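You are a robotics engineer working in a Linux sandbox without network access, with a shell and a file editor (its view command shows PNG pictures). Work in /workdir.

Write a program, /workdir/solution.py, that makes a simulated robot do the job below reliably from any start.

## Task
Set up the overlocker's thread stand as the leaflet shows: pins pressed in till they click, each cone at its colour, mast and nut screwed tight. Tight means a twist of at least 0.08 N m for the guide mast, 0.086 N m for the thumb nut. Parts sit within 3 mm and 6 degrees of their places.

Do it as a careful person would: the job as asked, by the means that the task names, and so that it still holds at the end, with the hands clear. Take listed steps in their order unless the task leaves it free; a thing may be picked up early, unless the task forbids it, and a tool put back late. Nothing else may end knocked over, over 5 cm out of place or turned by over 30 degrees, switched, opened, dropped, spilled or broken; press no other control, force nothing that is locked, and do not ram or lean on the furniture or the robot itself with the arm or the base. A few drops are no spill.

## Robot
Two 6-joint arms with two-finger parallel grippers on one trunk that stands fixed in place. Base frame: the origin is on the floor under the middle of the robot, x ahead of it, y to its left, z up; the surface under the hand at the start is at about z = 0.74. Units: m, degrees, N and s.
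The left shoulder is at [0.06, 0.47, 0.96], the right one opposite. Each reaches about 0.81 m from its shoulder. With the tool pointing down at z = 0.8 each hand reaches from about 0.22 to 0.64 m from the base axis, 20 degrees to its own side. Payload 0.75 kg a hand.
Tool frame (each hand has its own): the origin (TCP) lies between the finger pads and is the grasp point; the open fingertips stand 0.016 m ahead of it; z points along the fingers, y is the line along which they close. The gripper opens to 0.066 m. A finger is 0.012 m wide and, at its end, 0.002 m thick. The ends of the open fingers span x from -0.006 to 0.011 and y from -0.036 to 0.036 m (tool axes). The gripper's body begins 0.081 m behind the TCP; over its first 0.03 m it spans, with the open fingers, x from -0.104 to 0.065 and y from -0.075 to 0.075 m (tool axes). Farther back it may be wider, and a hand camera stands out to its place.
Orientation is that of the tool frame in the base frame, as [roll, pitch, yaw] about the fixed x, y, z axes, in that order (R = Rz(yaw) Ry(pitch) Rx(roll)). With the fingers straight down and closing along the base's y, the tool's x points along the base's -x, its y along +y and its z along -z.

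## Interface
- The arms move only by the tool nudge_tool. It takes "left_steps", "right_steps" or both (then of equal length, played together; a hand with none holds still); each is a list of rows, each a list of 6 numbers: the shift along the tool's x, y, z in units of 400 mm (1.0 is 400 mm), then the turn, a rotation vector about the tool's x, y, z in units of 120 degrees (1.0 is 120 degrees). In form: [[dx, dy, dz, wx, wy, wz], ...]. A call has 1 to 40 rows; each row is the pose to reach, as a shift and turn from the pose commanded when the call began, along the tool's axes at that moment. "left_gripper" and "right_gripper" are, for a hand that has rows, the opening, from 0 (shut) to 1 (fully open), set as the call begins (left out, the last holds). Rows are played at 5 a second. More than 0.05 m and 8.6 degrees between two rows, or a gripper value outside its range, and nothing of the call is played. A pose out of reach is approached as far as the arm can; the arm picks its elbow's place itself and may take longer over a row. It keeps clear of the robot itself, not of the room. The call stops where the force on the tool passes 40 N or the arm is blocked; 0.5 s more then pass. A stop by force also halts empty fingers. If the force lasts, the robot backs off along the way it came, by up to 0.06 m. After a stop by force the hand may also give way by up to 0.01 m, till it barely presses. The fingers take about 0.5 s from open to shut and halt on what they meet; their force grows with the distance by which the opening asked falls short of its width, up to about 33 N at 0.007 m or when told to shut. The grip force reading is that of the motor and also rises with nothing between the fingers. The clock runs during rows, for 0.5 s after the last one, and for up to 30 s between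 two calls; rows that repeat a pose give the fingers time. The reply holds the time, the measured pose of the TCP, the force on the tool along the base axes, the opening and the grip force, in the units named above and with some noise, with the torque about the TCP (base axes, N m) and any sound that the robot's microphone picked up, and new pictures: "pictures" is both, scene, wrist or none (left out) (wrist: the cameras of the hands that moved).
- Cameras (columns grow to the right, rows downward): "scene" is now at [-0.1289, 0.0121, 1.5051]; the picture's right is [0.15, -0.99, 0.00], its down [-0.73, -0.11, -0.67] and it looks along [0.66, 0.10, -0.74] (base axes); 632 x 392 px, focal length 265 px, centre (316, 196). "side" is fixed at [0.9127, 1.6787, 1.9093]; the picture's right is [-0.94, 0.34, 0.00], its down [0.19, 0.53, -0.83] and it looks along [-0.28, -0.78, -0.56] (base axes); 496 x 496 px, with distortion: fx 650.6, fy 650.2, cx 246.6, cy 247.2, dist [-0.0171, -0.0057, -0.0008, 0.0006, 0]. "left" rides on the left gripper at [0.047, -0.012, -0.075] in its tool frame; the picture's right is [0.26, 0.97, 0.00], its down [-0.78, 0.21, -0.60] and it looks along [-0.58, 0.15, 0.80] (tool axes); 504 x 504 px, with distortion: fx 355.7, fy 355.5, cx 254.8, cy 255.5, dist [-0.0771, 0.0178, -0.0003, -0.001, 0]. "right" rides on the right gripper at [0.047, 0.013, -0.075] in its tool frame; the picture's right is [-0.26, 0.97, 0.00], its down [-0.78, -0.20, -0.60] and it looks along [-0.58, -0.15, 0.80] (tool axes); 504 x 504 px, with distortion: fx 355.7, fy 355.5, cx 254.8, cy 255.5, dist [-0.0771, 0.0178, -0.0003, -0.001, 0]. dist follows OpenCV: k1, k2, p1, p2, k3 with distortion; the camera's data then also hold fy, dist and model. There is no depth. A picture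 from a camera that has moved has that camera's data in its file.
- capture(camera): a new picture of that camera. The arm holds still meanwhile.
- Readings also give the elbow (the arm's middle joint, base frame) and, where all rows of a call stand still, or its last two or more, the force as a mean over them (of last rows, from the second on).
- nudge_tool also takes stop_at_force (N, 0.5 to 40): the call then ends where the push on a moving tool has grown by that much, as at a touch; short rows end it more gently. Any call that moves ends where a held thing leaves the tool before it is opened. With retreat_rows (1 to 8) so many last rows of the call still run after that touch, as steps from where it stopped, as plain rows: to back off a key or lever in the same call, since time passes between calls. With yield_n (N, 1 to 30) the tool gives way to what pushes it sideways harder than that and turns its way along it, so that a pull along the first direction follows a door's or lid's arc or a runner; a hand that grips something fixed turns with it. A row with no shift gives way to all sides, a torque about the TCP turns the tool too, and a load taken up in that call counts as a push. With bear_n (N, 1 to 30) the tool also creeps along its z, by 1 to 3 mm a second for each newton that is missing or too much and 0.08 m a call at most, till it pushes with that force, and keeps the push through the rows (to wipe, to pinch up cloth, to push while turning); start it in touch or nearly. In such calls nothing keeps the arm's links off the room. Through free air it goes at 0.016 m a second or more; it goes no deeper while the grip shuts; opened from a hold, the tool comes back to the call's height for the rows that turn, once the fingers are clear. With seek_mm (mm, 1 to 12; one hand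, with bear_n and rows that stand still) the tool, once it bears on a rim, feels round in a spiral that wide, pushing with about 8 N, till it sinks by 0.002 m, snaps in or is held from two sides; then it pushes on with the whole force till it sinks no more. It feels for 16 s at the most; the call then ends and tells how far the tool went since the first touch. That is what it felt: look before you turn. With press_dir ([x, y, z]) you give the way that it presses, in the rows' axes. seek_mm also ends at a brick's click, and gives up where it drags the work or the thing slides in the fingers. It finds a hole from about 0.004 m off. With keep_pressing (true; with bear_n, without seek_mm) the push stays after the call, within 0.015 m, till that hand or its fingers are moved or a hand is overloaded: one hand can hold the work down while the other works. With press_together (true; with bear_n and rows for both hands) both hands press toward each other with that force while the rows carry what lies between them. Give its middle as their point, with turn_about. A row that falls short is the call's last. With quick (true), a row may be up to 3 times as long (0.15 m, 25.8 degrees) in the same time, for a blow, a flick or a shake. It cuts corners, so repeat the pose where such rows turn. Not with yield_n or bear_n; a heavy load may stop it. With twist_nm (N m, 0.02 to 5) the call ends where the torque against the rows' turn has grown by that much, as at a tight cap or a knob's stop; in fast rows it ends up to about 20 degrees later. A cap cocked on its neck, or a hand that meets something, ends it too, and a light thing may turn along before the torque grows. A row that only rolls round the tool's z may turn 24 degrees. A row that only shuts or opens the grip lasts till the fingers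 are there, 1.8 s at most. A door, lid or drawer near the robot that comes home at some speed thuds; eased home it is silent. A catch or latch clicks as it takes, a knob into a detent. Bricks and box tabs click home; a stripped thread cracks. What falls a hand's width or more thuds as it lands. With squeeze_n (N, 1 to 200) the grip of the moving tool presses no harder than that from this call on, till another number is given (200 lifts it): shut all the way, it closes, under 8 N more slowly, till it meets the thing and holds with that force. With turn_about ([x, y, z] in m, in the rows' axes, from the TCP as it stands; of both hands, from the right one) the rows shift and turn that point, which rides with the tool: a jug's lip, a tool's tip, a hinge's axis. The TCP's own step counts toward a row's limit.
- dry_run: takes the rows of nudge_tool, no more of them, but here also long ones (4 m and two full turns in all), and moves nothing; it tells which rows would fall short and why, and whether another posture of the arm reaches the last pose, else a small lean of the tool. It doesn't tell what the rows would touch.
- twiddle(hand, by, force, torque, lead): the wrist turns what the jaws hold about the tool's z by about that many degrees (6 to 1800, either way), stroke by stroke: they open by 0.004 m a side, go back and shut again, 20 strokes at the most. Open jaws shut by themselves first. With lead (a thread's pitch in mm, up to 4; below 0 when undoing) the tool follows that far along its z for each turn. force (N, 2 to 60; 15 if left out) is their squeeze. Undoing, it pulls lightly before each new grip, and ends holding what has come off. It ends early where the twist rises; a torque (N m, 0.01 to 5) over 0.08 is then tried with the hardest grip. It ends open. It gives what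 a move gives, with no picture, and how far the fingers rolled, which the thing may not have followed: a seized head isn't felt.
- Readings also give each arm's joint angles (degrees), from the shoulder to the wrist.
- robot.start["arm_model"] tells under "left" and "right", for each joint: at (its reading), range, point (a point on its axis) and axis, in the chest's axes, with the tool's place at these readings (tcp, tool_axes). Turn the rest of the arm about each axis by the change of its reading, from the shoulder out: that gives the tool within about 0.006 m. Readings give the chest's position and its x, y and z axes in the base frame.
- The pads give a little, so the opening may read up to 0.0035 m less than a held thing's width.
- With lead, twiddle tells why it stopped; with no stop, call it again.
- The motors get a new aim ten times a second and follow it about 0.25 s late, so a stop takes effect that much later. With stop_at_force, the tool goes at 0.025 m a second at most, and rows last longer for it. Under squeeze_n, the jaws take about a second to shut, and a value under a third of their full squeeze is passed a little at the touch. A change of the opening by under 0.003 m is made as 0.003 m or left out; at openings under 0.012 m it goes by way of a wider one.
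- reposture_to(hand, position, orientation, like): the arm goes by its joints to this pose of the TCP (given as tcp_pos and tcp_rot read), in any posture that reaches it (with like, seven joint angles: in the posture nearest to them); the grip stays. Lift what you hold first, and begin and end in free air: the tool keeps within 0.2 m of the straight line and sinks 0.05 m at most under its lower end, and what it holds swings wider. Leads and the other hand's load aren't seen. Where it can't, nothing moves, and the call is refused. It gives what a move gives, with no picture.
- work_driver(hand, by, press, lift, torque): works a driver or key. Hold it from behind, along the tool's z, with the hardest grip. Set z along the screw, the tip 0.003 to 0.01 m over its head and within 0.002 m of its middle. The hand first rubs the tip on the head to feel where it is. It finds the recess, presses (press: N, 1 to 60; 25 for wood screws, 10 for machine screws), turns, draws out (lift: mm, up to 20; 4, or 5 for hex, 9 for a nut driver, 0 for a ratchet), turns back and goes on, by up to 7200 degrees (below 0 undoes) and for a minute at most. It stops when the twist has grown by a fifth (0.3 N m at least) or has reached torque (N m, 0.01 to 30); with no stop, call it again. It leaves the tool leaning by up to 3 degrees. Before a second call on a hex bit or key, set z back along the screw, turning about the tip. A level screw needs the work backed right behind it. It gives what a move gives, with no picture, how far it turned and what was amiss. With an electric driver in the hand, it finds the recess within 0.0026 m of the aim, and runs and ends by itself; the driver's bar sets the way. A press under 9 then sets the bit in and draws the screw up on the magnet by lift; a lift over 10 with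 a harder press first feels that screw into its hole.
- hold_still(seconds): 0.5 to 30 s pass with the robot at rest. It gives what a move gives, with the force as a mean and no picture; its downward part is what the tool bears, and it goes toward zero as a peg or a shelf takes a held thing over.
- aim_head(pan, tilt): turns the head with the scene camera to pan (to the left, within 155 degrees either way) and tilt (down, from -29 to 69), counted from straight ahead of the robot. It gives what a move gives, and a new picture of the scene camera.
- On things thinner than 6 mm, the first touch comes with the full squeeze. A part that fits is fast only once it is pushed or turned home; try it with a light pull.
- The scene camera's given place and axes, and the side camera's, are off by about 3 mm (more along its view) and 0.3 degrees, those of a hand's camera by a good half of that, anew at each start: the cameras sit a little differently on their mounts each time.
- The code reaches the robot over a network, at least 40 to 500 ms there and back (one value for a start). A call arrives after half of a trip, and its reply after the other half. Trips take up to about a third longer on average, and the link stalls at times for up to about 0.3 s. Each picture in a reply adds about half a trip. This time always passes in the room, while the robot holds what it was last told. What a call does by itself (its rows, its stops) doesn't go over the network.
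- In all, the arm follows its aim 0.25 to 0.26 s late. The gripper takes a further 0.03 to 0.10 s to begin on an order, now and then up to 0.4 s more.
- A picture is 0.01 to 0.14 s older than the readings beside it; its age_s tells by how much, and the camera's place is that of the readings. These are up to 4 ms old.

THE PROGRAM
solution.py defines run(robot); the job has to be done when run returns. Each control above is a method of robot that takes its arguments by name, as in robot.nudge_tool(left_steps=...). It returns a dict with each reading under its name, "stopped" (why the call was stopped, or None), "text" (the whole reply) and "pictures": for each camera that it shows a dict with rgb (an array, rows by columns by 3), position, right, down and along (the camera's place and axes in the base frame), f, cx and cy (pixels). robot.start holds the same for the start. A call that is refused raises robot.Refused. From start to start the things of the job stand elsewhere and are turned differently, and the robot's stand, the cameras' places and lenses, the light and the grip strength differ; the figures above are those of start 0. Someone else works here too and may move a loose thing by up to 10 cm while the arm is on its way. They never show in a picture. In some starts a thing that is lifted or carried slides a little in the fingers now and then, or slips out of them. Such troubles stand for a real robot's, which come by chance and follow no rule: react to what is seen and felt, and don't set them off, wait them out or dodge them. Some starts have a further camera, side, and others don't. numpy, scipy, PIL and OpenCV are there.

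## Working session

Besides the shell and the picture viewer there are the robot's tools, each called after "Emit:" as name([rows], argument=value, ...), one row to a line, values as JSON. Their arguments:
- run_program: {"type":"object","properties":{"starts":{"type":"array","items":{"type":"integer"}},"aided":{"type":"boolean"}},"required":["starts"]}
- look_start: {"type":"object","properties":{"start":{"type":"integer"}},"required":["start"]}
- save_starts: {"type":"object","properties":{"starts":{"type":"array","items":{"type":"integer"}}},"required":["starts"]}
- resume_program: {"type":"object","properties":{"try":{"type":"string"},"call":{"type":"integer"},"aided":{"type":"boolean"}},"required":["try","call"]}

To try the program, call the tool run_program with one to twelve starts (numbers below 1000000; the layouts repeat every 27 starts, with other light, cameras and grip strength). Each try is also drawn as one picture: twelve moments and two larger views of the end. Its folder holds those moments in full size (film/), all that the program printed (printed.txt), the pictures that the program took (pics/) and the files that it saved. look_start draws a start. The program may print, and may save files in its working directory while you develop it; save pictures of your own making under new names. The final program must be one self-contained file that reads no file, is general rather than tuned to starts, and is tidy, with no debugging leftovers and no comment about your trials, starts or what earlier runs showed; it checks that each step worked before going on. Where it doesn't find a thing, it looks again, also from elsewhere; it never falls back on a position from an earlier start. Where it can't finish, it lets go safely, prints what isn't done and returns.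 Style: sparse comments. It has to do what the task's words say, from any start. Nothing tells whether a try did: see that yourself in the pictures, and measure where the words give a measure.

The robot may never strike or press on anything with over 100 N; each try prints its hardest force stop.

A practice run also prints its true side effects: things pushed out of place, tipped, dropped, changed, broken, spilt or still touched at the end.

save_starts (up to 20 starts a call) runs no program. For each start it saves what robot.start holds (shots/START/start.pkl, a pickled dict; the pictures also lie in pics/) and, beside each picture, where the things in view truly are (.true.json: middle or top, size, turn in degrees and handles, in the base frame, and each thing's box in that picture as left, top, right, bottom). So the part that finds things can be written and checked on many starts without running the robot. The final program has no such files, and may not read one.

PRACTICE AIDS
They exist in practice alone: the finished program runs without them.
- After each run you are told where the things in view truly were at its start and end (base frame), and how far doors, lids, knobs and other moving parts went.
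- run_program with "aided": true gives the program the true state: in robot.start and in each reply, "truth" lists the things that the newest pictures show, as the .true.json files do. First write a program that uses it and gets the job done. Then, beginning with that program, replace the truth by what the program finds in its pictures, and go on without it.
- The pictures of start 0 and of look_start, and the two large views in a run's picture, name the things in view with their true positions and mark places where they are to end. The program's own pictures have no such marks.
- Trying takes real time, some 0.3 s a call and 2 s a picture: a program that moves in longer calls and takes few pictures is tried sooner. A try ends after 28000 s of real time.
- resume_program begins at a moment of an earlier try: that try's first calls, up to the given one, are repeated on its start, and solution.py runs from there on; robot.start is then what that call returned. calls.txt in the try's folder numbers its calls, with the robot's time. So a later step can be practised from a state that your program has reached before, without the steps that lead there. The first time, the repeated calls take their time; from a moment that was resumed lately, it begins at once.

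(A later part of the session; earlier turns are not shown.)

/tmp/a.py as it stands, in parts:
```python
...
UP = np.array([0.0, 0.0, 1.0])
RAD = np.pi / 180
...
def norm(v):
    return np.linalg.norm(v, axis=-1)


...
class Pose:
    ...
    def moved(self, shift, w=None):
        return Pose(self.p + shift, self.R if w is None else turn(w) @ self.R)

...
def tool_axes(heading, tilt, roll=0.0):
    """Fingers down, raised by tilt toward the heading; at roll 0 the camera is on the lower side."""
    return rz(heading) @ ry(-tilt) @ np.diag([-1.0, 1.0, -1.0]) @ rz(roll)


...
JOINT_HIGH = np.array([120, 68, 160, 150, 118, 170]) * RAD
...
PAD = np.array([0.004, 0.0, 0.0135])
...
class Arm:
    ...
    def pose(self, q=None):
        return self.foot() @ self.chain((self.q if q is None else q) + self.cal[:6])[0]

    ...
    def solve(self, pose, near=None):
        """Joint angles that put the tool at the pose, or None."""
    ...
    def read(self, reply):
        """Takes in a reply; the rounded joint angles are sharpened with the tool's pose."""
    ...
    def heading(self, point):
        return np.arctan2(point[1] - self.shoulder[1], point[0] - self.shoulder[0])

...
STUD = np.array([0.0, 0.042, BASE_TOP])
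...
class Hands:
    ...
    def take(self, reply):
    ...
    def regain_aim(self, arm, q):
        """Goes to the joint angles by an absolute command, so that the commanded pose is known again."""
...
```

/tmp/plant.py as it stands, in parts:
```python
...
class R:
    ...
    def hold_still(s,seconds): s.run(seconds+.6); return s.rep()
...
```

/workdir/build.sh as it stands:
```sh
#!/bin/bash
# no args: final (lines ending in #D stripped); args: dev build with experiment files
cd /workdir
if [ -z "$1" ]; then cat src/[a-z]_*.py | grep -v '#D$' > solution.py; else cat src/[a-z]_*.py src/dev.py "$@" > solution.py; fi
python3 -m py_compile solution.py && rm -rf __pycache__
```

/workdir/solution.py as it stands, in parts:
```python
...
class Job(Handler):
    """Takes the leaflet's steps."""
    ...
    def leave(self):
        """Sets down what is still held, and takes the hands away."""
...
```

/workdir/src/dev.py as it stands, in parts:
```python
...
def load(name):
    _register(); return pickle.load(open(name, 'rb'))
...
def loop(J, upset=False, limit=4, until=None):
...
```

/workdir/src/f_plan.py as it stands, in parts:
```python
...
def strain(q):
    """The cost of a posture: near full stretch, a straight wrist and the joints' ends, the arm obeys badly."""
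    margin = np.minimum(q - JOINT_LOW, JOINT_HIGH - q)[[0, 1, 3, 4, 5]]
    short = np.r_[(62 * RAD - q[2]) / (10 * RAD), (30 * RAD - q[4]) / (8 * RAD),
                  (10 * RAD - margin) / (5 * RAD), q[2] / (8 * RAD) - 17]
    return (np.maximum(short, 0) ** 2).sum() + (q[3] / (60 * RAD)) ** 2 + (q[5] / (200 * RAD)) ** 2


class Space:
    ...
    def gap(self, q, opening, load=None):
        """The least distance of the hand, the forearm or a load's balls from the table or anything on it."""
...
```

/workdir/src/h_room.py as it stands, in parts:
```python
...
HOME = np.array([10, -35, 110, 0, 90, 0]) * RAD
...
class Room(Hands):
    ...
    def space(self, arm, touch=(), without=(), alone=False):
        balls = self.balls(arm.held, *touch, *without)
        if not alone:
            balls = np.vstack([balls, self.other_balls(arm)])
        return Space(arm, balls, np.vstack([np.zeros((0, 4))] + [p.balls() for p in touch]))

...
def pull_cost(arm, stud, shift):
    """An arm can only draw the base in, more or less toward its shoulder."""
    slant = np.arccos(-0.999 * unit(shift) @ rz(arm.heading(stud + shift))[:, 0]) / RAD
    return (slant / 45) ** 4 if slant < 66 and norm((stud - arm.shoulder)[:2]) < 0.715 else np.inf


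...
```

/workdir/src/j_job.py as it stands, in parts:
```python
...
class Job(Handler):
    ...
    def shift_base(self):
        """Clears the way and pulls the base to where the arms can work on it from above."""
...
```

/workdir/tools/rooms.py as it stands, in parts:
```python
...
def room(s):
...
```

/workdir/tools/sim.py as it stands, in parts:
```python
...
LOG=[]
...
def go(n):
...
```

```bash
cd /workdir && grep -l "base is not where" runs/0[4-7]*/printed.txt runs/0[4-7]*/out.txt 2>/dev/null; echo; for f in runs/06[23]_*/printed.txt runs/079_*/printed.txt; do echo "$f: $(sort $f | uniq -c | tr '\n' ';')"; done; sed -n 1,60p runs/079_start117/calls.txt | cut -c1-170
```

```text
runs/062_start105/printed.txt
runs/079_start117/printed.txt
runs/042_start1/out.txt
runs/042_start12/out.txt
runs/042_start14/out.txt
runs/042_start4/out.txt
runs/042_start5/out.txt
runs/042_start6/out.txt
runs/042_start7/out.txt
runs/056_start59/out.txt
runs/056_start62/out.txt
runs/056_start65/out.txt
runs/071_start84/out.txt

runs/062_start100/printed.txt:       2 Trying to put holder 1 of 4 in its place: the holder has swung in the fingers.;
runs/062_start101/printed.txt: 
runs/062_start102/printed.txt: 
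runs/062_start103/printed.txt: 
runs/062_start104/printed.txt:       1 Trying to put mast 1 of 1 in its place: the mast has slipped out of the fingers.;
runs/062_start105/printed.txt:       1 Trying to bring the base into reach: the base is not where it was.;      1 Trying to put cone 4 of 4 in its place: the place of the blue cone is not where it was.;
runs/062_start106/printed.txt: 
runs/062_start107/printed.txt: 
runs/063_start108/printed.txt:       1 Not done: the guide is clamped askew.;      1 Trying to put cone 3 of 4 in its place: the red cone has slipped out of the fingers.;
runs/063_start109/printed.txt: 
runs/063_start110/printed.txt:       1 Trying to bring the base into reach: the holder is not where it was.;
runs/063_start111/printed.txt:       1 Trying to bring the base into reach: the holder is not where it was.;
runs/063_start112/printed.txt: 
runs/063_start113/printed.txt: 
runs/063_start114/printed.txt: 
runs/063_start115/printed.txt: 
runs/079_start116/printed.txt:       1 Trying to put cone 4 of 4 in its place: the place of the blue cone is not where it was.;
runs/079_start117/printed.txt:       1 Not done: screw the mast tight, and all that follows.;      1 Trying to bring the base into reach: the base is not where it was.;      8 Trying to screw the mast tight: a place is out of reach.;
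runs/079_start118/printed.txt:       1 Trying to bring the base into reach: something is in the fingers' way.;
runs/079_start119/printed.txt:       1 Trying to bring the base into reach: the holder is not where it was.;      1 Trying to put cone 4 of 4 in its place: the place of the blue cone is not where it was.;
runs/079_start120/printed.txt:       1 Trying to bring the base into reach: the holder has slipped out of the fingers.;      1 Trying to put guide 1 of 1 in its place: the guide has slipped out of the fingers.;      1 Trying to put pin 3 of 4 in its place: the pin has slipped out of the fingers.;
runs/079_start121/printed.txt:       1 Trying to put cone 1 of 4 in its place: the green cone is not where it was.;
runs/079_start122/printed.txt: 
runs/079_start123/printed.txt: 
1 1.8 s reposture_to
2 4.9 s reposture_to
3 6.0 s nudge_tool
4 8.8 s nudge_tool
5 9.9 s nudge_tool
6 14.2 s nudge_tool
7 15.4 s nudge_tool
8 19.1 s nudge_tool
9 20.2 s nudge_tool
10 23.8 s nudge_tool
11 24.9 s nudge_tool
12 28.6 s nudge_tool
13 29.8 s nudge_tool
14 40.0 s nudge_tool
15 41.1 s nudge_tool
16 46.4 s nudge_tool
17 47.5 s nudge_tool
18 55.4 s nudge_tool
19 56.5 s nudge_tool
20 63.7 s nudge_tool
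21 64.8 s nudge_tool
22 94.8 s nudge_tool
23 98.6 s nudge_tool
24 99.7 s nudge_tool
25 102.1 s nudge_tool
26 104.0 s nudge_tool
27 105.3 s nudge_tool
28 106.6 s nudge_tool
29 108.1 s nudge_tool
30 109.5 s nudge_tool
31 112.4 s nudge_tool
32 114.7 s nudge_tool
33 121.1 s nudge_tool
34 122.2 s nudge_tool
35 124.5 s nudge_tool
36 125.8 s nudge_tool
37 127.2 s nudge_tool
38 128.5 s nudge_tool
39 129.9 s nudge_tool
40 131.2 s nudge_tool
41 132.9 s nudge_tool
42 135.3 s nudge_tool
43 141.3 s nudge_tool
44 145.9 s nudge_tool
45 147.2 s nudge_tool
46 149.6 s nudge_tool
47 151.6 s nudge_tool
48 153.0 s nudge_tool
49 154.3 s nudge_tool
50 155.7 s nudge_tool
51 157.1 s nudge_tool
52 158.5 s nudge_tool
53 159.8 s nudge_tool
54 162.8 s nudge_tool
55 165.2 s nudge_tool
56 170.0 s nudge_tool
57 171.1 s nudge_tool
58 173.5 s nudge_tool
59 174.9 s nudge_tool
60 176.3 s nudge_tool
```

```bash
cd /workdir && sed -i 's/norm((stud - arm.shoulder)\[:2\]) < 0.715 else/norm((stud - arm.shoulder)[:2]) < 0.755 else/' src/h_room.py && cat > /tmp/far2.py <<'E'
import sys; sys.path.insert(0,'/workdir/tools')
import sim
from sim import *
_room=sim.room
for d in ([.054,-.048],[.072,-.04],[.04,-.03]):
    def r2(n):
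        J=_room(n); J.base.pose=J.base.pose.moved(np.r_[d,0]); print([round(norm((J.base.pose(STUD)-a.shoulder)[:2]),3) for a in J.arms]); return J
    sim.room=r2
    def whole(J):
        f=J.close_in
        def ci(arm,tool,*a):
            q=arm.solve(tool); print('   close_in',arm.name,(q/RAD).round(),round(strain(q),1), round(J.space(arm,touch=[J.base],alone=True).gap(q,.03)*1e3,1)); f(arm,tool,*a)
        J.close_in=ci
        J.shift_base(); print(LOG)
    sim.whole=whole
    go(9)
E
time python3 /tmp/far2.py
```

```text
[np.float64(0.752), np.float64(0.739)]
   close_in left [ 43.  26. 113.   1.  35.  10.] 0.0 -9.4
   close_in right [48. 35. 98. -0. 33. -1.] 0.0 -9.8
   close_in left [ 56.  44.  79.  12.  44. -33.] 0.1 -9.5
9 0.75/0.74 Ah0l5 Ah3r15 Ah0l15 DinfNone0cm  !! the base's stud is out of reach @shift_base/drag/drag 15s
[np.float64(0.761), np.float64(0.758)]
[('shift', np.float64(331.0), [], [], 0)]
9 0.76/0.76    0s
[np.float64(0.73), np.float64(0.739)]
   close_in left [ 43.  26. 113.   1.  35.  10.] 0.0 -9.4
   close_in right [48. 35. 98. -0. 33. -1.] 0.0 -9.8
   close_in left [ 56.  44.  79.  12.  44. -33.] 0.1 -9.5
   close_in left [ 43.  67.  46. -37.  23.  51.] 6.8 10.7
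[('shift', np.float64(254.0), np.float64(2.2), ['holder', 'holder', 'holder'], 0), ('aside', <sol.Part object at 0x7f5ada0df950>, np.float64(0.5), 'left', array([0.56, 0.57, 0.74])), ('pick', 'l', 5), ('aside', <sol.Part object at 0x7f5ada0dfa50>, np.float64(2.9), 'right', array([ 0.3 , -0.04,  0.74])), ('pick', 'r', 15), ('aside', <sol.Part object at 0x7f5ada0dfad0>, np.float64(0.3), 'left', array([0.54, 0.47, 0.74])), ('pick', 'l', 15), ('drag', np.float64(15.1), 'left', array([-0.21,  0.1 , -0.  ]), 50), ('shift', np.float64(2.2), np.float64(0.7), [], 77.89999999999999)]
9 0.51/0.68 Ah0l5 Ah3r15 Ah0l15 D15l23cm   16s
real	0m31.338s
user	0m31.349s
sys	0m0.080s
```

```bash
cd /workdir && cat > /tmp/far3.py <<'E'
import sys; sys.path.insert(0,'/workdir/tools')
import sim
from sim import *
st=pickle.load(open('/workdir/shots/9/start.pkl','rb'))
print(st['arm_model']['right']['range'])
J=room(9); B=J.base.pose
for a in J.arms: print(a.name,(a.cal[:6]/RAD).round(1))
JOINT_HIGH[1]=90*RAD
for d in ([.054,-.048],[.072,-.04]):
  J.base.pose=B.moved(np.r_[d,0]); s=J.base.pose(STUD+UP*.008)
  for arm in J.arms:
    sp=J.space(arm,touch=[J.base],alone=True)
    for tilt in (45,50,55,60):
        tool=Pose(s,tool_axes(arm.heading(s),tilt*RAD))@Pose(-PAD); q=arm.solve(tool)
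        print(round(norm((s-arm.shoulder)[:2]),3),arm.name,tilt,None if q is None else ((q/RAD).round(),round(strain(q),1),round(sp.gap(q,.03)*1e3,1)))
E
python3 /tmp/far3.py
```

```text
[[-175.0, 175.0], [-104.0, 70.0], [0.0, 0.0], [2.0, 178.0], [-175.0, 175.0], [-105.0, 126.0], [-175.0, 175.0]]
left [ 0.3 -0.1  0.1 -1.9  0.  -2.1]
right [ 0.1 -0.3 -0.  -0.3 -0.4  1.4]
0.752 left 45 None
0.752 left 50 (array([39., 72., 35.,  2., 23.,  2.]), np.float64(8.3), np.float64(10.6))
0.752 left 55 (array([39., 70., 43.,  3., 12.,  1.]), np.float64(8.6), np.float64(1.9))
0.752 left 60 (array([39., 69., 48.,  5.,  3., -1.]), np.float64(13.3), np.float64(-6.9))
0.739 right 45 (array([38., 70., 36.,  0., 29., -1.]), np.float64(6.5), np.float64(19.4))
0.739 right 50 (array([38., 67., 45.,  0., 18., -1.]), np.float64(5.1), np.float64(10.7))
0.739 right 55 (array([38., 66., 51.,  0.,  8., -2.]), np.float64(8.5), np.float64(1.9))
0.739 right 60 None
0.761 left 45 None
0.761 left 50 None
0.761 left 55 (array([38., 73., 36.,  3., 16.,  2.]), np.float64(10.0), np.float64(1.9))
0.761 left 60 (array([38., 72., 42.,  3.,  6.,  1.]), np.float64(12.8), np.float64(-6.9))
0.758 right 45 None
0.758 right 50 (array([38., 75., 29.,  0., 26., -1.]), np.float64(11.1), np.float64(10.7))
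0.758 right 55 (array([38., 72., 39.,  0., 15., -2.]), np.float64(9.0), np.float64(1.9))
0.758 right 60 (array([38., 71., 45.,  1.,  5., -2.]), np.float64(12.6), np.float64(-6.7))
```

```bash
cd /workdir && cp bak/src_078/h_room.py src/h_room.py && cat tools/sub.py && python3 - <<'E'
p='/workdir/src/h_room.py'; s=open(p).read()
a='''    return (slant / 45) ** 4 if slant < 66 and norm((stud - arm.shoulder)[:2]) < 0.715 else np.inf
'''
b='''    stretch = max(norm((stud - arm.shoulder)[:2]) - 0.715, 0)
    return (slant / 45) ** 4 + (stretch / 0.004) ** 2 if slant < 66 and stretch < 0.027 else np.inf
'''
assert a in s; open(p,'w').write(s.replace(a,b))
E
time python3 /tmp/far2.py
```

```text
def sub(f, a, b, n=1):
    f = '/workdir/' + f; s = open(f).read()
    assert s.count(a) >= 1, (f, a[:70])
    open(f, 'w').write(s.replace(a, b, n))
def cut(f, a, b, new):
    f = '/workdir/' + f; s = open(f).read(); i = s.index(a); j = s.index(b, i) if b else len(s)
    open(f, 'w').write(s[:i] + new + s[j:])
[np.float64(0.752), np.float64(0.739)]
   close_in right [ 53.  39.  97. -30.  69. 141.] 0.8 -9.8
   close_in left [60. 60. 51.  2. 45.  2.] 1.4 -8.9
   close_in left [58. 43. 81.  3. 41. -0.] 0.0 -8.8
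   close_in right [33. 28. 98. -2. 40.  7.] 0.0 -12.1
   close_in right [ 59.  30. 110. -18.  29.  50.] 0.2 -1.6
   close_in right [38. 67. 45.  0. 18. -1.] 8.7 10.7
   close_in left [ 43.  26. 113.   1.  35.  10.] 0.0 -9.4
   close_in left [ 53.  27. 112.   1.  36.   8.] 0.0 -9.4
   close_in left [ 39.  32. 104.  -6.  30.  23.] 0.0 -9.5
   close_in left [ 61.  54.  59. -12.  51.  43.] 0.2 60.5
[('shift', np.float64(291.4), np.float64(12.3), ['holder', 'holder', 'holder', 'green cone', 'nut'], 0), ('aside', <sol.Part object at 0x7fc6bda61260>, np.float64(6.2), 'right', array([0.3 , 0.15, 0.74])), ('pick', 'r', 35), ('aside', <sol.Part object at 0x7fc6bda43050>, np.float64(9.1), 'left', array([0.43, 0.18, 0.74])), ('pick', 'l', 25), ('aside', <sol.Part object at 0x7fc6bda43450>, np.float64(0.0), 'left', array([0.5 , 0.26, 0.74])), ('pick', 'l', 15), ('aside', <sol.Part object at 0x7fc6bda494f0>, np.float64(0.3), 'right', array([ 0.58, -0.4 ,  0.74])), ('pick', 'r', 15), ('aside', <sol.Part object at 0x7fc6a4ace2d0>, np.float64(2.8), 'right', array([ 0.54, -0.51,  0.74])), ('pick', 'r', 15), ('drag', np.float64(55.7), 'right', array([-0.26, -0.04, -0.  ]), 50), ('shift', np.float64(12.3), np.float64(2.2), ['holder', 'holder', 'holder'], 122.5), ('aside', <sol.Part object at 0x7fc6bda60e20>, np.float64(0.6), 'left', array([0.56, 0.57, 0.74])), ('pick', 'l', 5), ('aside', <sol.Part object at 0x7fc6bda61260>, np.float64(0.5), 'left', array([0.54, 0.47, 0.74])), ('pick', 'l', 5), ('aside', <sol.Part object at 0x7fc6bda43050>, np.float64(0.2), 'left', array([0.5 , 0.16, 0.74])), ('pick', 'l', 15), ('drag', np.float64(3.1), 'left', array([ 0.03,  0.15, -0.  ]), 20), ('shift', np.float64(2.2), np.float64(0.7), [], 188.20000000000007)]
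9 0.51/0.67 Ah6r35 Ah9l25 Ah0l15 Ac0r15 An3r15 D56r26cm Ah1l5 Ah0l5 Ah0l15 D3l16cm   54s
[np.float64(0.761), np.float64(0.758)]
[('shift', np.float64(331.0), [], [], 0)]
9 0.76/0.76    0s
[np.float64(0.73), np.float64(0.739)]
   close_in left [ 43.  26. 113.   1.  35.  10.] 0.0 -9.4
   close_in right [48. 35. 98. -0. 33. -1.] 0.0 -9.8
   close_in left [ 56.  44.  79.  12.  44. -33.] 0.1 -9.5
   close_in left [ 43.  67.  46. -37.  23.  51.] 6.8 10.7
[('shift', np.float64(254.0), np.float64(2.2), ['holder', 'holder', 'holder'], 0), ('aside', <sol.Part object at 0x7fc6a48450d0>, np.float64(0.5), 'left', array([0.56, 0.57, 0.74])), ('pick', 'l', 5), ('aside', <sol.Part object at 0x7fc6a48451d0>, np.float64(2.9), 'right', array([ 0.3 , -0.04,  0.74])), ('pick', 'r', 15), ('aside', <sol.Part object at 0x7fc6a4845250>, np.float64(0.3), 'left', array([0.54, 0.47, 0.74])), ('pick', 'l', 15), ('drag', np.float64(29.3), 'left', array([-0.21,  0.1 , -0.  ]), 50), ('shift', np.float64(2.2), np.float64(0.7), [], 77.89999999999999)]
9 0.51/0.68 Ah0l5 Ah3r15 Ah0l15 D29l23cm   17s
real	1m11.198s
user	1m11.036s
sys	0m0.072s
```

```bash
cd /workdir && cat > tools/j9.py <<'E'
def main(robot):
    J = Job(robot)
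    loop(J, until=lambda words: words.startswith('put pin')); J.leave()
E
./build.sh tools/j9.py
```

```text
(no output)
```

Emit:
run_program(starts=[117], aided=true)

```text
start 117: the program ran to its end; ended at 771 s after 276 calls; force stops 0; side effects: none; picture: runs/080_start117/film.png
truly, at the start (base frame, m): stand base middle [0.542, 0.031, 0.756], turned -83.0 degrees; cone holder middle [0.347, 0.198, 0.757], turned -145.0 degrees; overlock cone middle [0.697, -0.257, 0.792], turned 100.0 degrees; cone holder middle [0.344, 0.0, 0.757], turned -110.0 degrees; overlock cone middle [0.47, -0.213, 0.792], turned -68.0 degrees; cone holder middle [0.386, -0.101, 0.757], turned 59.0 degrees; overlock cone middle [0.4, -0.37, 0.792], turned -133.0 degrees; cone holder middle [0.363, -0.232, 0.757], turned 156.0 degrees; overlock cone middle [0.588, -0.268, 0.792], turned -177.0 degrees; thread guide middle [0.323, 0.386, 0.746], turned 98.0 degrees; spool pin middle [0.654, 0.437, 0.791], turned -102.0 degrees; spool pin middle [0.646, 0.398, 0.791], turned -102.0 degrees; spool pin middle [0.637, 0.359, 0.791], turned -102.0 degrees; spool pin middle [0.629, 0.319, 0.791], turned -102.0 degrees; guide mast middle [0.619, 0.273, 0.858], turned -102.0 degrees; thumb nut middle [0.306, -0.111, 0.75], turned -54.0 degrees
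truly, at the end (base frame, m): stand base middle [0.398, 0.115, 0.756], turned -51.0 degrees; cone holder middle [0.56, 0.567, 0.757], turned -97.0 degrees; overlock cone middle [0.697, -0.257, 0.792], turned 100.0 degrees; cone holder middle [0.536, 0.47, 0.757], turned -37.0 degrees; overlock cone middle [0.47, -0.213, 0.792], turned -68.0 degrees; cone holder middle [0.367, -0.141, 0.757], turned 35.0 degrees; overlock cone middle [0.4, -0.37, 0.792], turned -133.0 degrees; cone holder middle [0.363, -0.232, 0.757], turned 156.0 degrees; overlock cone middle [0.588, -0.268, 0.792], turned -177.0 degrees; thread guide middle [0.323, 0.386, 0.746], turned 98.0 degrees; spool pin middle [0.654, 0.437, 0.791], turned -102.0 degrees; spool pin middle [0.646, 0.398, 0.791], turned -102.0 degrees; spool pin middle [0.637, 0.359, 0.791], turned -102.0 degrees; spool pin middle [0.629, 0.319, 0.791], turned -102.0 degrees; guide mast middle [0.431, 0.141, 0.87], turned -94.0 degrees; thumb nut middle [0.306, -0.111, 0.75], turned -54.0 degrees
```

```bash
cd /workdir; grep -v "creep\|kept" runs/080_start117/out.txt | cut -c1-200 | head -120
```

```text
STEP find the parts
sight lrlrlrlr (array([542.27,  32.32, 740.  ]), np.float64(-83.19923220614407))
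sight lrlrlrlrlrlrlrlr (array([542.42,  31.95, 740.  ]), np.float64(-83.17576147756172))
stock [('mast', [619.0, 274.0, 746.0], 0), ('pin', [646.0, 399.0, 746.0], 0), ('pin', [654.0, 438.0, 746.0], 0), ('pin', [630.0, 321.0, 746.0], 0), ('pin', [637.0, 360.0, 746.0], 1), ('holder', [347.0
CHECKPOINT look 21 64.5
STEP bring the base into reach
shift 145.6 1.5 ['holder', 'holder', 'holder'] 64.5
aside holder 0.5 left [0.56 0.57 0.74]
pick holder left tilt 5 (64, np.float64(0.97), array([0.55, 0.14, 0.12]), 'T:0.4,0.2,z-0.1,tilt0/0.0') None
  gripped 0.0368 12.1 [ 0.47  1.1  -1.06]
  held 40 0.87 [0.4  0.08 0.7 ] [ 0.62 -1.15  0.  ] T:2.2,-0.2,z-1.5,tilt0/1.5
aside holder 6.9 right [ 0.37 -0.14  0.74]
pick holder right tilt 15 (55, np.float64(0.83), array([0.58, 0.42, 0.3 ]), 'T:-1.2,0.6,z-0.4,tilt0/0.0') None
  gripped 0.0366 13.8 [ 0.22  1.16 -0.68]
  held 46 0.9 [-0.07 -0.07  0.99] [ 0.2  -1.11 -0.01] T:-0.8,0.9,z-1.2,tilt0/1.2
aside holder 0.2 left [0.54 0.47 0.74]
pick holder left tilt 15 (59, np.float64(0.89), array([ 0.02, -0.25,  0.2 ]), 'T:-0.1,0.8,z0.0,tilt0/0.0') None
  gripped 0.037 12.7 [-1.68  1.45 -1.9 ]
  held 41 0.91 [0.04 0.06 0.71] [ 0.76 -1.39  0.  ] T:2.4,0.3,z-1.2,tilt0/1.7
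drag 6.2 left [-0.18  0.06 -0.  ] 40
  base 44 1.0 [ 0.77  0.09  0.14 -0.01 -0.03  1.09]
    haul 5 0 1.4 [ 26.6 -16.8  -5.6] 0.0053
    haul 13 0 1.4 [ 26.3 -15.9  -5.8] 0.0053
    haul 22 1 1.5 [ 25.  -15.6  -5.2] 0.0053
    haul 32 0 1.5 [ 25.8 -15.5  -5.5] 0.0053
    haul 41 0 1.5 [ 25.3 -13.2  -6.1] 0.0053
    haul 50 0 1.5 [ 22.6 -13.2  -4.1] 0.0053
    haul 59 0 1.5 [ 25.1 -13.9  -5.2] 0.0053
    haul 69 -1 1.5 [ 23.5 -14.2  -6.3] 0.0053
    haul 78 -1 1.4 [ 24.  -14.3  -6. ] 0.0053
    haul 88 -1 1.4 [ 23.1 -12.3  -5.4] 0.0053
    haul 96 -1 1.3 [ 22.9 -13.2  -6.1] 0.0053
    haul 105 0 1.3 [ 20.6 -12.1  -7.5] 0.0053
    haul 115 0 1.2 [ 21.9 -13.3  -5.4] 0.0053
    haul 124 0 1.2 [ 21.6 -13.1  -6.5] 0.0053
    haul 134 0 1.2 [ 20.6 -13.   -0.1] 0.0053
    haul 143 0 1.2 [ 20.1 -12.8   0. ] 0.0053
    haul 152 0 1.2 [ 20.4 -11.5  -0.5] 0.0053
    HEARD 122 stopped in row 7 (left hand): the held thing left the tool; the commanded pose is now the measured one
  base found 939 1.0 [ 23.74 -10.26  15.62]
shift 10.6 0.2 [] 354.8
drag 0.4 left [-0.02  0.06 -0.  ] 1
  base 24 1.0 [ 0.08  0.05  0.   -0.   -0.    0.89]
    haul 1 0 -2.1 [ 12.7 -26.8  -1.7] 0.0055
    haul 11 2 -2.1 [ 13.9 -26.   -2.2] 0.0055
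    haul 21 3 -1.9 [ 14.1 -25.8  -2.8] 0.0055
    haul 31 3 -1.7 [ 15.8 -24.9  -3. ] 0.0055
    haul 39 3 -1.5 [ 15.9 -25.1  -3.7] 0.0055
    haul 49 2 -1.3 [ 15.6 -22.5  -3.8] 0.0055
    haul 56 2 -1.1 [ 15.  -23.2  -2. ] 0.0055
  base found 809 1.0 [ 0.56 -1.76  2.47]
shift 0.4 [] [] 428.2
CHECKPOINT shift 162 428.2
STEP put mast 1 of 1 in its place
fetch mast 0 [0.7] 428.2
pick mast left tilt 35 (125, np.float64(0.65), array([0.2 , 0.03, 0.06]), 'T:2.1,-1.7,z0.0,tilt0/0.1') None
  gripped 0.0122 21.0 [-0.3   0.08 -0.  ]
    anchor left 22 1.0 [ 0.09 -0.33  0.26]
    anchor right 125 0.99 [ 0.08 -0.29  0.06]
  held 129 0.61 [ 3.18 -0.49  0.15] [-0.16 -1.   -0.01] T:-0.0,-0.2,z0.5,tilt2/1.7
    anchor right 151 0.97 [ 0.51 -0.88 -0.51]
  held 190 0.65 [0.37 0.32 0.27] [-0.02 -0.19  0.  ] T:0.6,-0.8,z-0.1,tilt2/2.0
  try [-0.22  0.23 -0.89] [ 0.5 -0.4  1.6]
    anchor left 24 0.96 [ 0.24 -0.04  0.23]
    anchor right 157 0.98 [ 0.32 -0.76 -0.15]
  held 133 0.63 [ 0.67 -1.33  0.25] [-0.52 -1.3   0.  ] T:2.1,-0.4,z0.4,tilt1/2.1
    anchor right 133 1.0 [ 0.12 -0.26  0.03]
  held 196 0.69 [-0.09  0.47  0.6 ] [ 0.18  1.01 -0.02] T:0.2,-1.2,z-0.4,tilt2/1.6
  try [-0.05 -0.2  -3.76] [ 2.  -3.8  2.9]
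    anchor left 37 0.97 [-0.02 -0.07  0.03]
    anchor right 130 0.96 [-0.02 -0.31  0.32]
  held 151 0.72 [-0.85  0.82  0.05] [ 0.34  0.33 -0.  ] T:0.4,-1.3,z-0.8,tilt0/0.4
  in [ 0.18 -0.19 -7.25] [-0.4 -0.9  3.9]
    anchor left 35 1.0 [ 0.14 -0.22  0.25]
    anchor right 127 1.0 [ 0.11 -0.51  0.26]
  sits mast 174 0.72 [0.08 0.19 4.03] [ 0.01 -0.04  0.  ] T:0.3,-0.6,z-0.0,tilt0/0.0
  left mast T:0.4,-0.4,z4.0,tilt0/0.0
CHECKPOINT mast1 231 646.0
STEP screw the mast tight
  stroke 150 [-0.05 -0.8  22.25] 0.0212 0.04 149 [-0.71  0.52 -1.74] 0
  stroke 150 [-1.31  0.04 -1.72] 0.0209 0.07 149 [-1.04  0.35 -2.18] 0
  stroke 150 [-1.81 -0.56 -2.26] 0.0209 0.08 150 [-0.74  0.35 -2.92] 0
  stroke 150 [-2.05 -0.   -2.73] 0.0212 0.02 150 [-0.73 -0.07 -0.37] 0
    HEARD 265 stopped in row 28 (left hand): the torque grew by the amount asked; the commanded pose is now the measured one
  stroke 150 [-1.06  0.61  0.65] 0.0212 -0.11 109 [-0.38  0.22  0.98] 1
     T:0.4,-0.4,z0.0,tilt0/0.0 [('uide', 98.0, 0), ('mast', -94.0, 0), (' nut', -54.0, 0)]
    HEARD 270 stopped in row 7 (left hand): the torque grew by the amount asked; the commanded pose is now the measured one
  stroke 24 [-0.23  0.02  0.83] 0.0212 0.17 7 [-0.25 -0.31  1.01] 2
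     T:0.4,-0.4,z0.0,tilt0/0.0 [('uide', 98.0, 0), ('mast', -94.0, 0), (' nut', -54.0, 0)]
CHECKPOINT mastT 275 767.3
```

View /workdir/runs/080_start117/film.png

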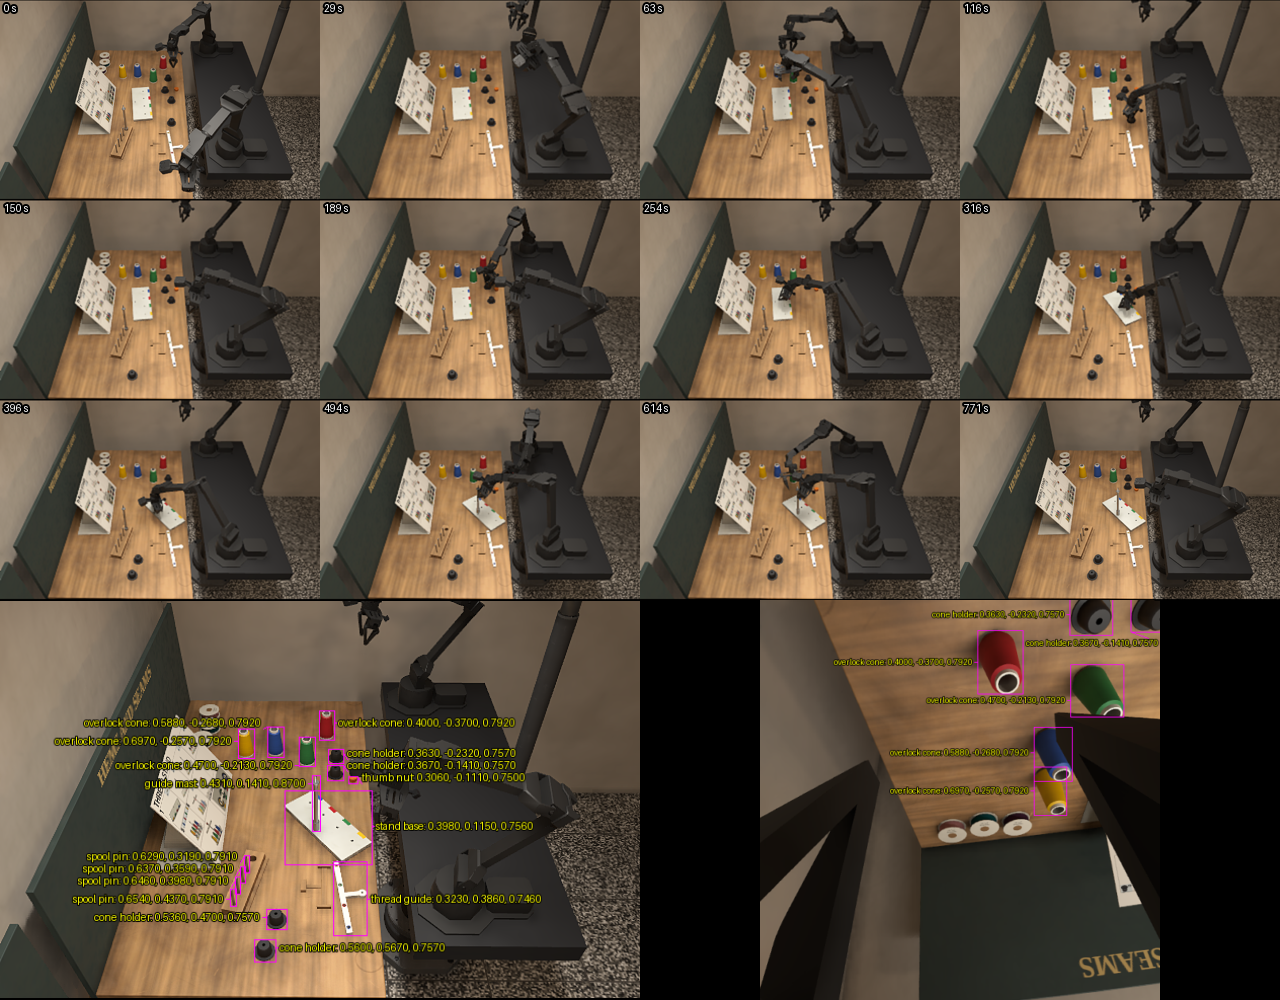

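```bash
cd /workdir && grep -n "reposture" runs/079_start117/calls.txt | head -8; cat > tools/j10.py <<'E'
def main(robot):
    J = load('/workdir/runs/080_start117/ck_look.pkl'); J.robot = robot; robot.n = 0
    J.take(robot.hold_still(seconds=0.5))
    for arm in J.arms:
        arm.failed = []; J.regain_aim(arm, HOME)
    loop(J, upset=True, until=lambda words: words.startswith('put pin')); J.leave()
E
./build.sh tools/j10.py
```

```text
1:1 1.8 s reposture_to
2:2 4.9 s reposture_to
91:91 253.7 s reposture_to
92:92 254.9 s reposture_to
163:163 460.3 s reposture_to
164:164 461.4 s reposture_to
183:183 525.1 s reposture_to
184:184 526.3 s reposture_to
```

Emit:
resume_program(try="079_start117", call=92, aided=true)

```text
start 117: the program ran to its end; ended at 1073 s after 306 calls; force stops 0; side effects: none; picture: runs/081_start117/film.png
truly, at the start (base frame, m): stand base middle [0.542, 0.031, 0.756], turned -83.0 degrees; cone holder middle [0.347, 0.198, 0.757], turned -145.0 degrees; overlock cone middle [0.697, -0.257, 0.792], turned 100.0 degrees; cone holder middle [0.344, 0.0, 0.757], turned -110.0 degrees; overlock cone middle [0.47, -0.213, 0.792], turned -68.0 degrees; cone holder middle [0.386, -0.101, 0.757], turned 59.0 degrees; overlock cone middle [0.4, -0.37, 0.792], turned -133.0 degrees; cone holder middle [0.363, -0.232, 0.757], turned 156.0 degrees; overlock cone middle [0.588, -0.268, 0.792], turned -177.0 degrees; thread guide middle [0.323, 0.386, 0.746], turned 98.0 degrees; spool pin middle [0.654, 0.437, 0.791], turned -102.0 degrees; spool pin middle [0.646, 0.398, 0.791], turned -102.0 degrees; spool pin middle [0.637, 0.359, 0.791], turned -102.0 degrees; spool pin middle [0.629, 0.319, 0.791], turned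 -102.0 degrees; guide mast middle [0.619, 0.273, 0.858], turned -102.0 degrees; thumb nut middle [0.306, -0.111, 0.75], turned -54.0 degrees
truly, at the end (base frame, m): stand base middle [0.342, 0.087, 0.756], turned -79.0 degrees; cone holder middle [0.56, 0.567, 0.757], turned -97.0 degrees; overlock cone middle [0.697, -0.257, 0.792], turned 100.0 degrees; cone holder middle [0.535, 0.47, 0.757], turned -37.0 degrees; overlock cone middle [0.596, -0.37, 0.792], turned -67.0 degrees; cone holder middle [0.417, 0.543, 0.757], turned -132.0 degrees; overlock cone middle [0.4, -0.37, 0.792], turned -133.0 degrees; cone holder middle [0.5, 0.231, 0.757], turned -96.0 degrees; overlock cone middle [0.588, -0.268, 0.792], turned -177.0 degrees; thread guide middle [0.323, 0.386, 0.746], turned 98.0 degrees; spool pin middle [0.654, 0.437, 0.791], turned -102.0 degrees; spool pin middle [0.646, 0.398, 0.791], turned -102.0 degrees; spool pin middle [0.637, 0.359, 0.791], turned -102.0 degrees; spool pin middle [0.629, 0.319, 0.791], turned -102.0 degrees; guide mast middle [0.383, 0.095, 0.87], turned -109.0 degrees; thumb nut middle [0.532, -0.548, 0.75], turned -90.0 degrees
```

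```bash
cd /workdir; grep -v "kept\|anchor\|held\|stroke" runs/081_start117/out.txt | awk '/^drag/{d=1} /^shift/{d=0} d||!/creep/' | cut -c1-170 | head -130
```

```text
RECOVER
  base found 1006 1.0 [ 54.15 -48.06   0.47]
  sits mast 70 0.13 [ 0.02 -0.61  3.71] [-2.64  1.48  0.01] T:-23.1,280.2,z-15.6,tilt0/3.0
stock [('mast', [618.0, 274.0, 746.0], 0), ('pin', [636.0, 360.0, 746.0], 1), ('pin', [646.0, 399.0, 746.0], 1), ('pin', [629.0, 321.0, 746.0], 1), ('pin', [654.0, 438.0,
CHECKPOINT rec21 21 307.8
STEP bring the base into reach
shift 291.2 12.8 ['holder', 'holder', 'green cone', 'nut'] 307.8
aside holder 6.3 right [0.32 0.16 0.74]
pick holder right tilt 35 (56, np.float64(0.84), array([ 1.03, -0.59,  0.35]), 'T:-0.5,-0.5,z-0.3,tilt0/0.0') None
  gripped 0.0373 12.5 [-0.09  0.22 -0.1 ]
aside holder 8.1 left [0.4  0.17 0.74]
pick holder left tilt 35 (64, np.float64(0.96), array([ 0.53, -0.02, -0.01]), 'T:0.1,-0.5,z0.1,tilt0/0.0') None
  gripped 0.0377 12.4 [-0.93  2.18 -3.8 ]
aside green cone 0.2 right [ 0.6  -0.37  0.74]
pick green cone right tilt 25 (94, np.float64(0.84), array([-0.02, -0.03,  0.74]), 'T:0.5,-1.1,z-1.4,tilt0/0.1') 0.9999997
  gripped 0.0432 12.0 [ 0.87 -0.78  0.32]
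aside nut 2.9 right [ 0.54 -0.55  0.74]
pick nut right tilt 15 (45, np.float64(0.69), array([ 1.6 ,  0.23, -0.1 ]), 'T:-0.7,-2.2,z1.0,tilt0/0.2') None
  gripped 0.0283 21.1 [-0.05 -0.26 -0.58]
drag 54.8 right [-0.26 -0.05 -0.  ] 50
  base 55 0.96 [ 0.32  0.21  0.59  0.1  -0.23  0.93]
      creep [ 5.26  3.79 -5.55] 0.0 [-16.3 -12.5   4. ]
      creep [ 3.81  2.79 -2.49] 0.0 [-16.7 -13.    5. ]
      creep [ 2.55  1.59 -1.62] 0.1 [-17.2 -13.1   3.9]
      creep [ 1.31  0.46 -0.07] 0.0 [-17.1 -12.6   5.3]
      creep [ 0.51 -0.06 -0.72] 0.7 [-17.2 -13.3   4.7]
      creep [ 0.42 -0.15 -0.22] 1.0 [-9.1 -7.1  4.8]
    haul 4 0 2.0 [29.7 13.7 -5.9] 0.0053
    haul 14 -1 2.0 [27.7 13.  -5.7] 0.0053
    haul 22 -1 2.0 [28.2 13.2 -5.6] 0.0053
    haul 32 0 2.1 [26.  12.9 -6.6] 0.0053
    haul 41 0 2.1 [23.8 13.7 -7.6] 0.0053
    haul 50 0 2.1 [19.9 12.3 -7.9] 0.0053
    haul 59 0 2.1 [ 17.5  10.8 -10.1] 0.0053
    haul 68 0 2.1 [ 15.2   7.3 -11.3] 0.0053
    haul 78 0 2.0 [ 16.9   3.6 -11.9] 0.0053
    haul 86 -1 2.1 [ 20.7   4.9 -11.6] 0.0053
    haul 95 -1 2.1 [ 22.    4.6 -10. ] 0.0053
    haul 104 0 2.2 [21.9  4.7 -8.7] 0.0053
    haul 113 0 2.2 [24.5  6.8 -8.6] 0.0053
    haul 122 0 2.2 [23.   6.9 -8.1] 0.0053
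    haul 131 0 2.2 [24.5  8.1 -7.5] 0.0053
    haul 141 0 2.2 [24.1  6.8 -6.5] 0.0053
    haul 150 0 2.2 [23.2  8.5 -7.5] 0.0053
    haul 159 0 2.2 [23.8  7.9 -6.5] 0.0053
    haul 169 0 2.2 [23.   8.2 -8.2] 0.0053
    haul 177 0 2.2 [22.6  7.7 -6.6] 0.0053
    haul 187 0 2.2 [21.7  7.4 -7. ] 0.0053
    haul 196 0 2.1 [21.8  5.  -7.4] 0.0053
    haul 206 0 2.1 [22.7  7.2 -7.5] 0.0053
    haul 214 0 2.1 [20.8  6.2 -2.9] 0.0053
  base found 924 1.0 [ 28.92   5.97 -18.94]
shift 25.0 0.2 ['holder', 'holder'] 650.5
aside holder 0.5 left [0.5  0.23 0.74]
pick holder left tilt 15 (51, np.float64(0.78), array([-0.68, -0.3 , -0.12]), 'T:1.7,0.4,z0.1,tilt0/0.0') None
  gripped 0.0363 13.9 [ 1.07 -1.67  0.46]
aside holder 0.5 left [0.42 0.54 0.74]
pick holder left tilt 5 (60, np.float64(0.91), array([-0.12, -0.81,  0.53]), 'T:2.1,-0.7,z-0.5,tilt0/0.0') None
  gripped 0.037 12.4 [-1.06  1.28 -0.65]
drag 2.6 left [-0.05  0.14 -0.  ] 30
  base 54 1.0 [ 0.31  0.12 -0.01 -0.    0.06  1.14]
      creep [ 3.79 -0.68 -8.69] 0.0 [-8.7 15.   3.1]
      creep [ 4.36 -1.03 -4.87] 0.0 [ 3.3 -7.3  1.8]
      creep [ 2.72 -2.02 -3.75] 0.5 [-9.5 16.2  3.2]
      creep [ 1.25  0.44 -3.23] 1.1 [-9.9 18.   2.6]
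      creep [ 1.23  0.37 -1.34] 1.3 [-5.7  7.7  3.7]
      creep [-0.63  0.99 -1.19] 1.9 [ 1.6 -4.   4. ]
      creep [-0.32  0.    0.18] 1.4 [ 3.5 -6.4  1.2]
    haul 2 0 -1.2 [ 12.2 -31.   -4.5] 0.0055
    haul 12 0 -1.2 [ 11.8 -30.2  -5. ] 0.0055
    haul 20 0 -1.2 [ 12.1 -29.5  -4.4] 0.0055
    haul 30 0 -1.2 [ 11.  -27.9  -5.5] 0.0055
    haul 39 0 -1.2 [ 11.  -27.2  -5. ] 0.0053
    haul 48 0 -1.2 [ 10.2 -27.5  -4.3] 0.0053
    haul 57 0 -1.2 [ 10.7 -26.   -4.3] 0.0053
    haul 67 0 -1.2 [  6.9 -19.   -2. ] 0.0053
    haul 77 0 -1.2 [ 10.3 -25.7  -4.3] 0.0053
    haul 86 1 -1.2 [  9.9 -25.8  -5.6] 0.0053
    haul 95 0 -1.1 [  9.5 -24.3  -0.2] 0.0053
    haul 104 0 -1.1 [  9.1 -25.1   0. ] 0.0053
    haul 113 0 -1.1 [  9.8 -25.   -1. ] 0.0053
    haul 122 0 -1.1 [  9.8 -24.3  -0.3] 0.0053
    haul 132 0 -1.1 [  9.  -24.2   0.4] 0.0053
    haul 141 0 -1.1 [  8.8 -23.1  -0.7] 0.0053
    haul 150 0 -1.1 [  9.4 -23.2   0.4] 0.0055
  base found 869 1.0 [ 1.82 -6.59  7.86]
shift 0.3 [] [] 844.5
CHECKPOINT shift 228 844.5
STEP put mast 1 of 1 in its place
fetch mast 0 [0.7] 844.5
pick mast left tilt 35 (161, np.float64(0.82), array([ 0.66, -0.95, -0.03]), 'T:0.9,-0.5,z-0.1,tilt0/0.3') None
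  gripped 0.0122 21.1 [ 0.12 -0.3  -0.08]
  try [-0.18  0.06 -3.8 ] [ 2.4 -4.3  2.7]
  in [ 0.21 -0.54 -6.57] [0.8 0.  2.6]
  sits mast 144 0.7 [ 0.33 -0.13  4.  ] [-0.12  0.01  0.  ] T:-0.6,-0.1,z0.0,tilt0/0.1
  left mast T:-0.2,-0.0,z4.0,tilt0/0.0
CHECKPOINT mast1 266 958.6
STEP screw the mast tight
    HEARD 295 stopped in row 26 (left hand): the torque grew by the amount asked; the commanded pose is now the measured one
     T:-0.2,-0.0,z-0.0,tilt0/0.0 [('uide', 98.0, 0), ('mast', -104.0, 0), (' nut', -90.0, 0)]
    HEARD 300 stopped in row 3 (left hand): the torque grew by the amount asked; the commanded pose is now the measured one
     T:-0.2,-0.0,z-0.0,tilt0/0.0 [('uide', 98.0, 0), ('mast', -109.0, 0), (' nut', -90.0, 0)]
CHECKPOINT mastT 305 1069.1
```

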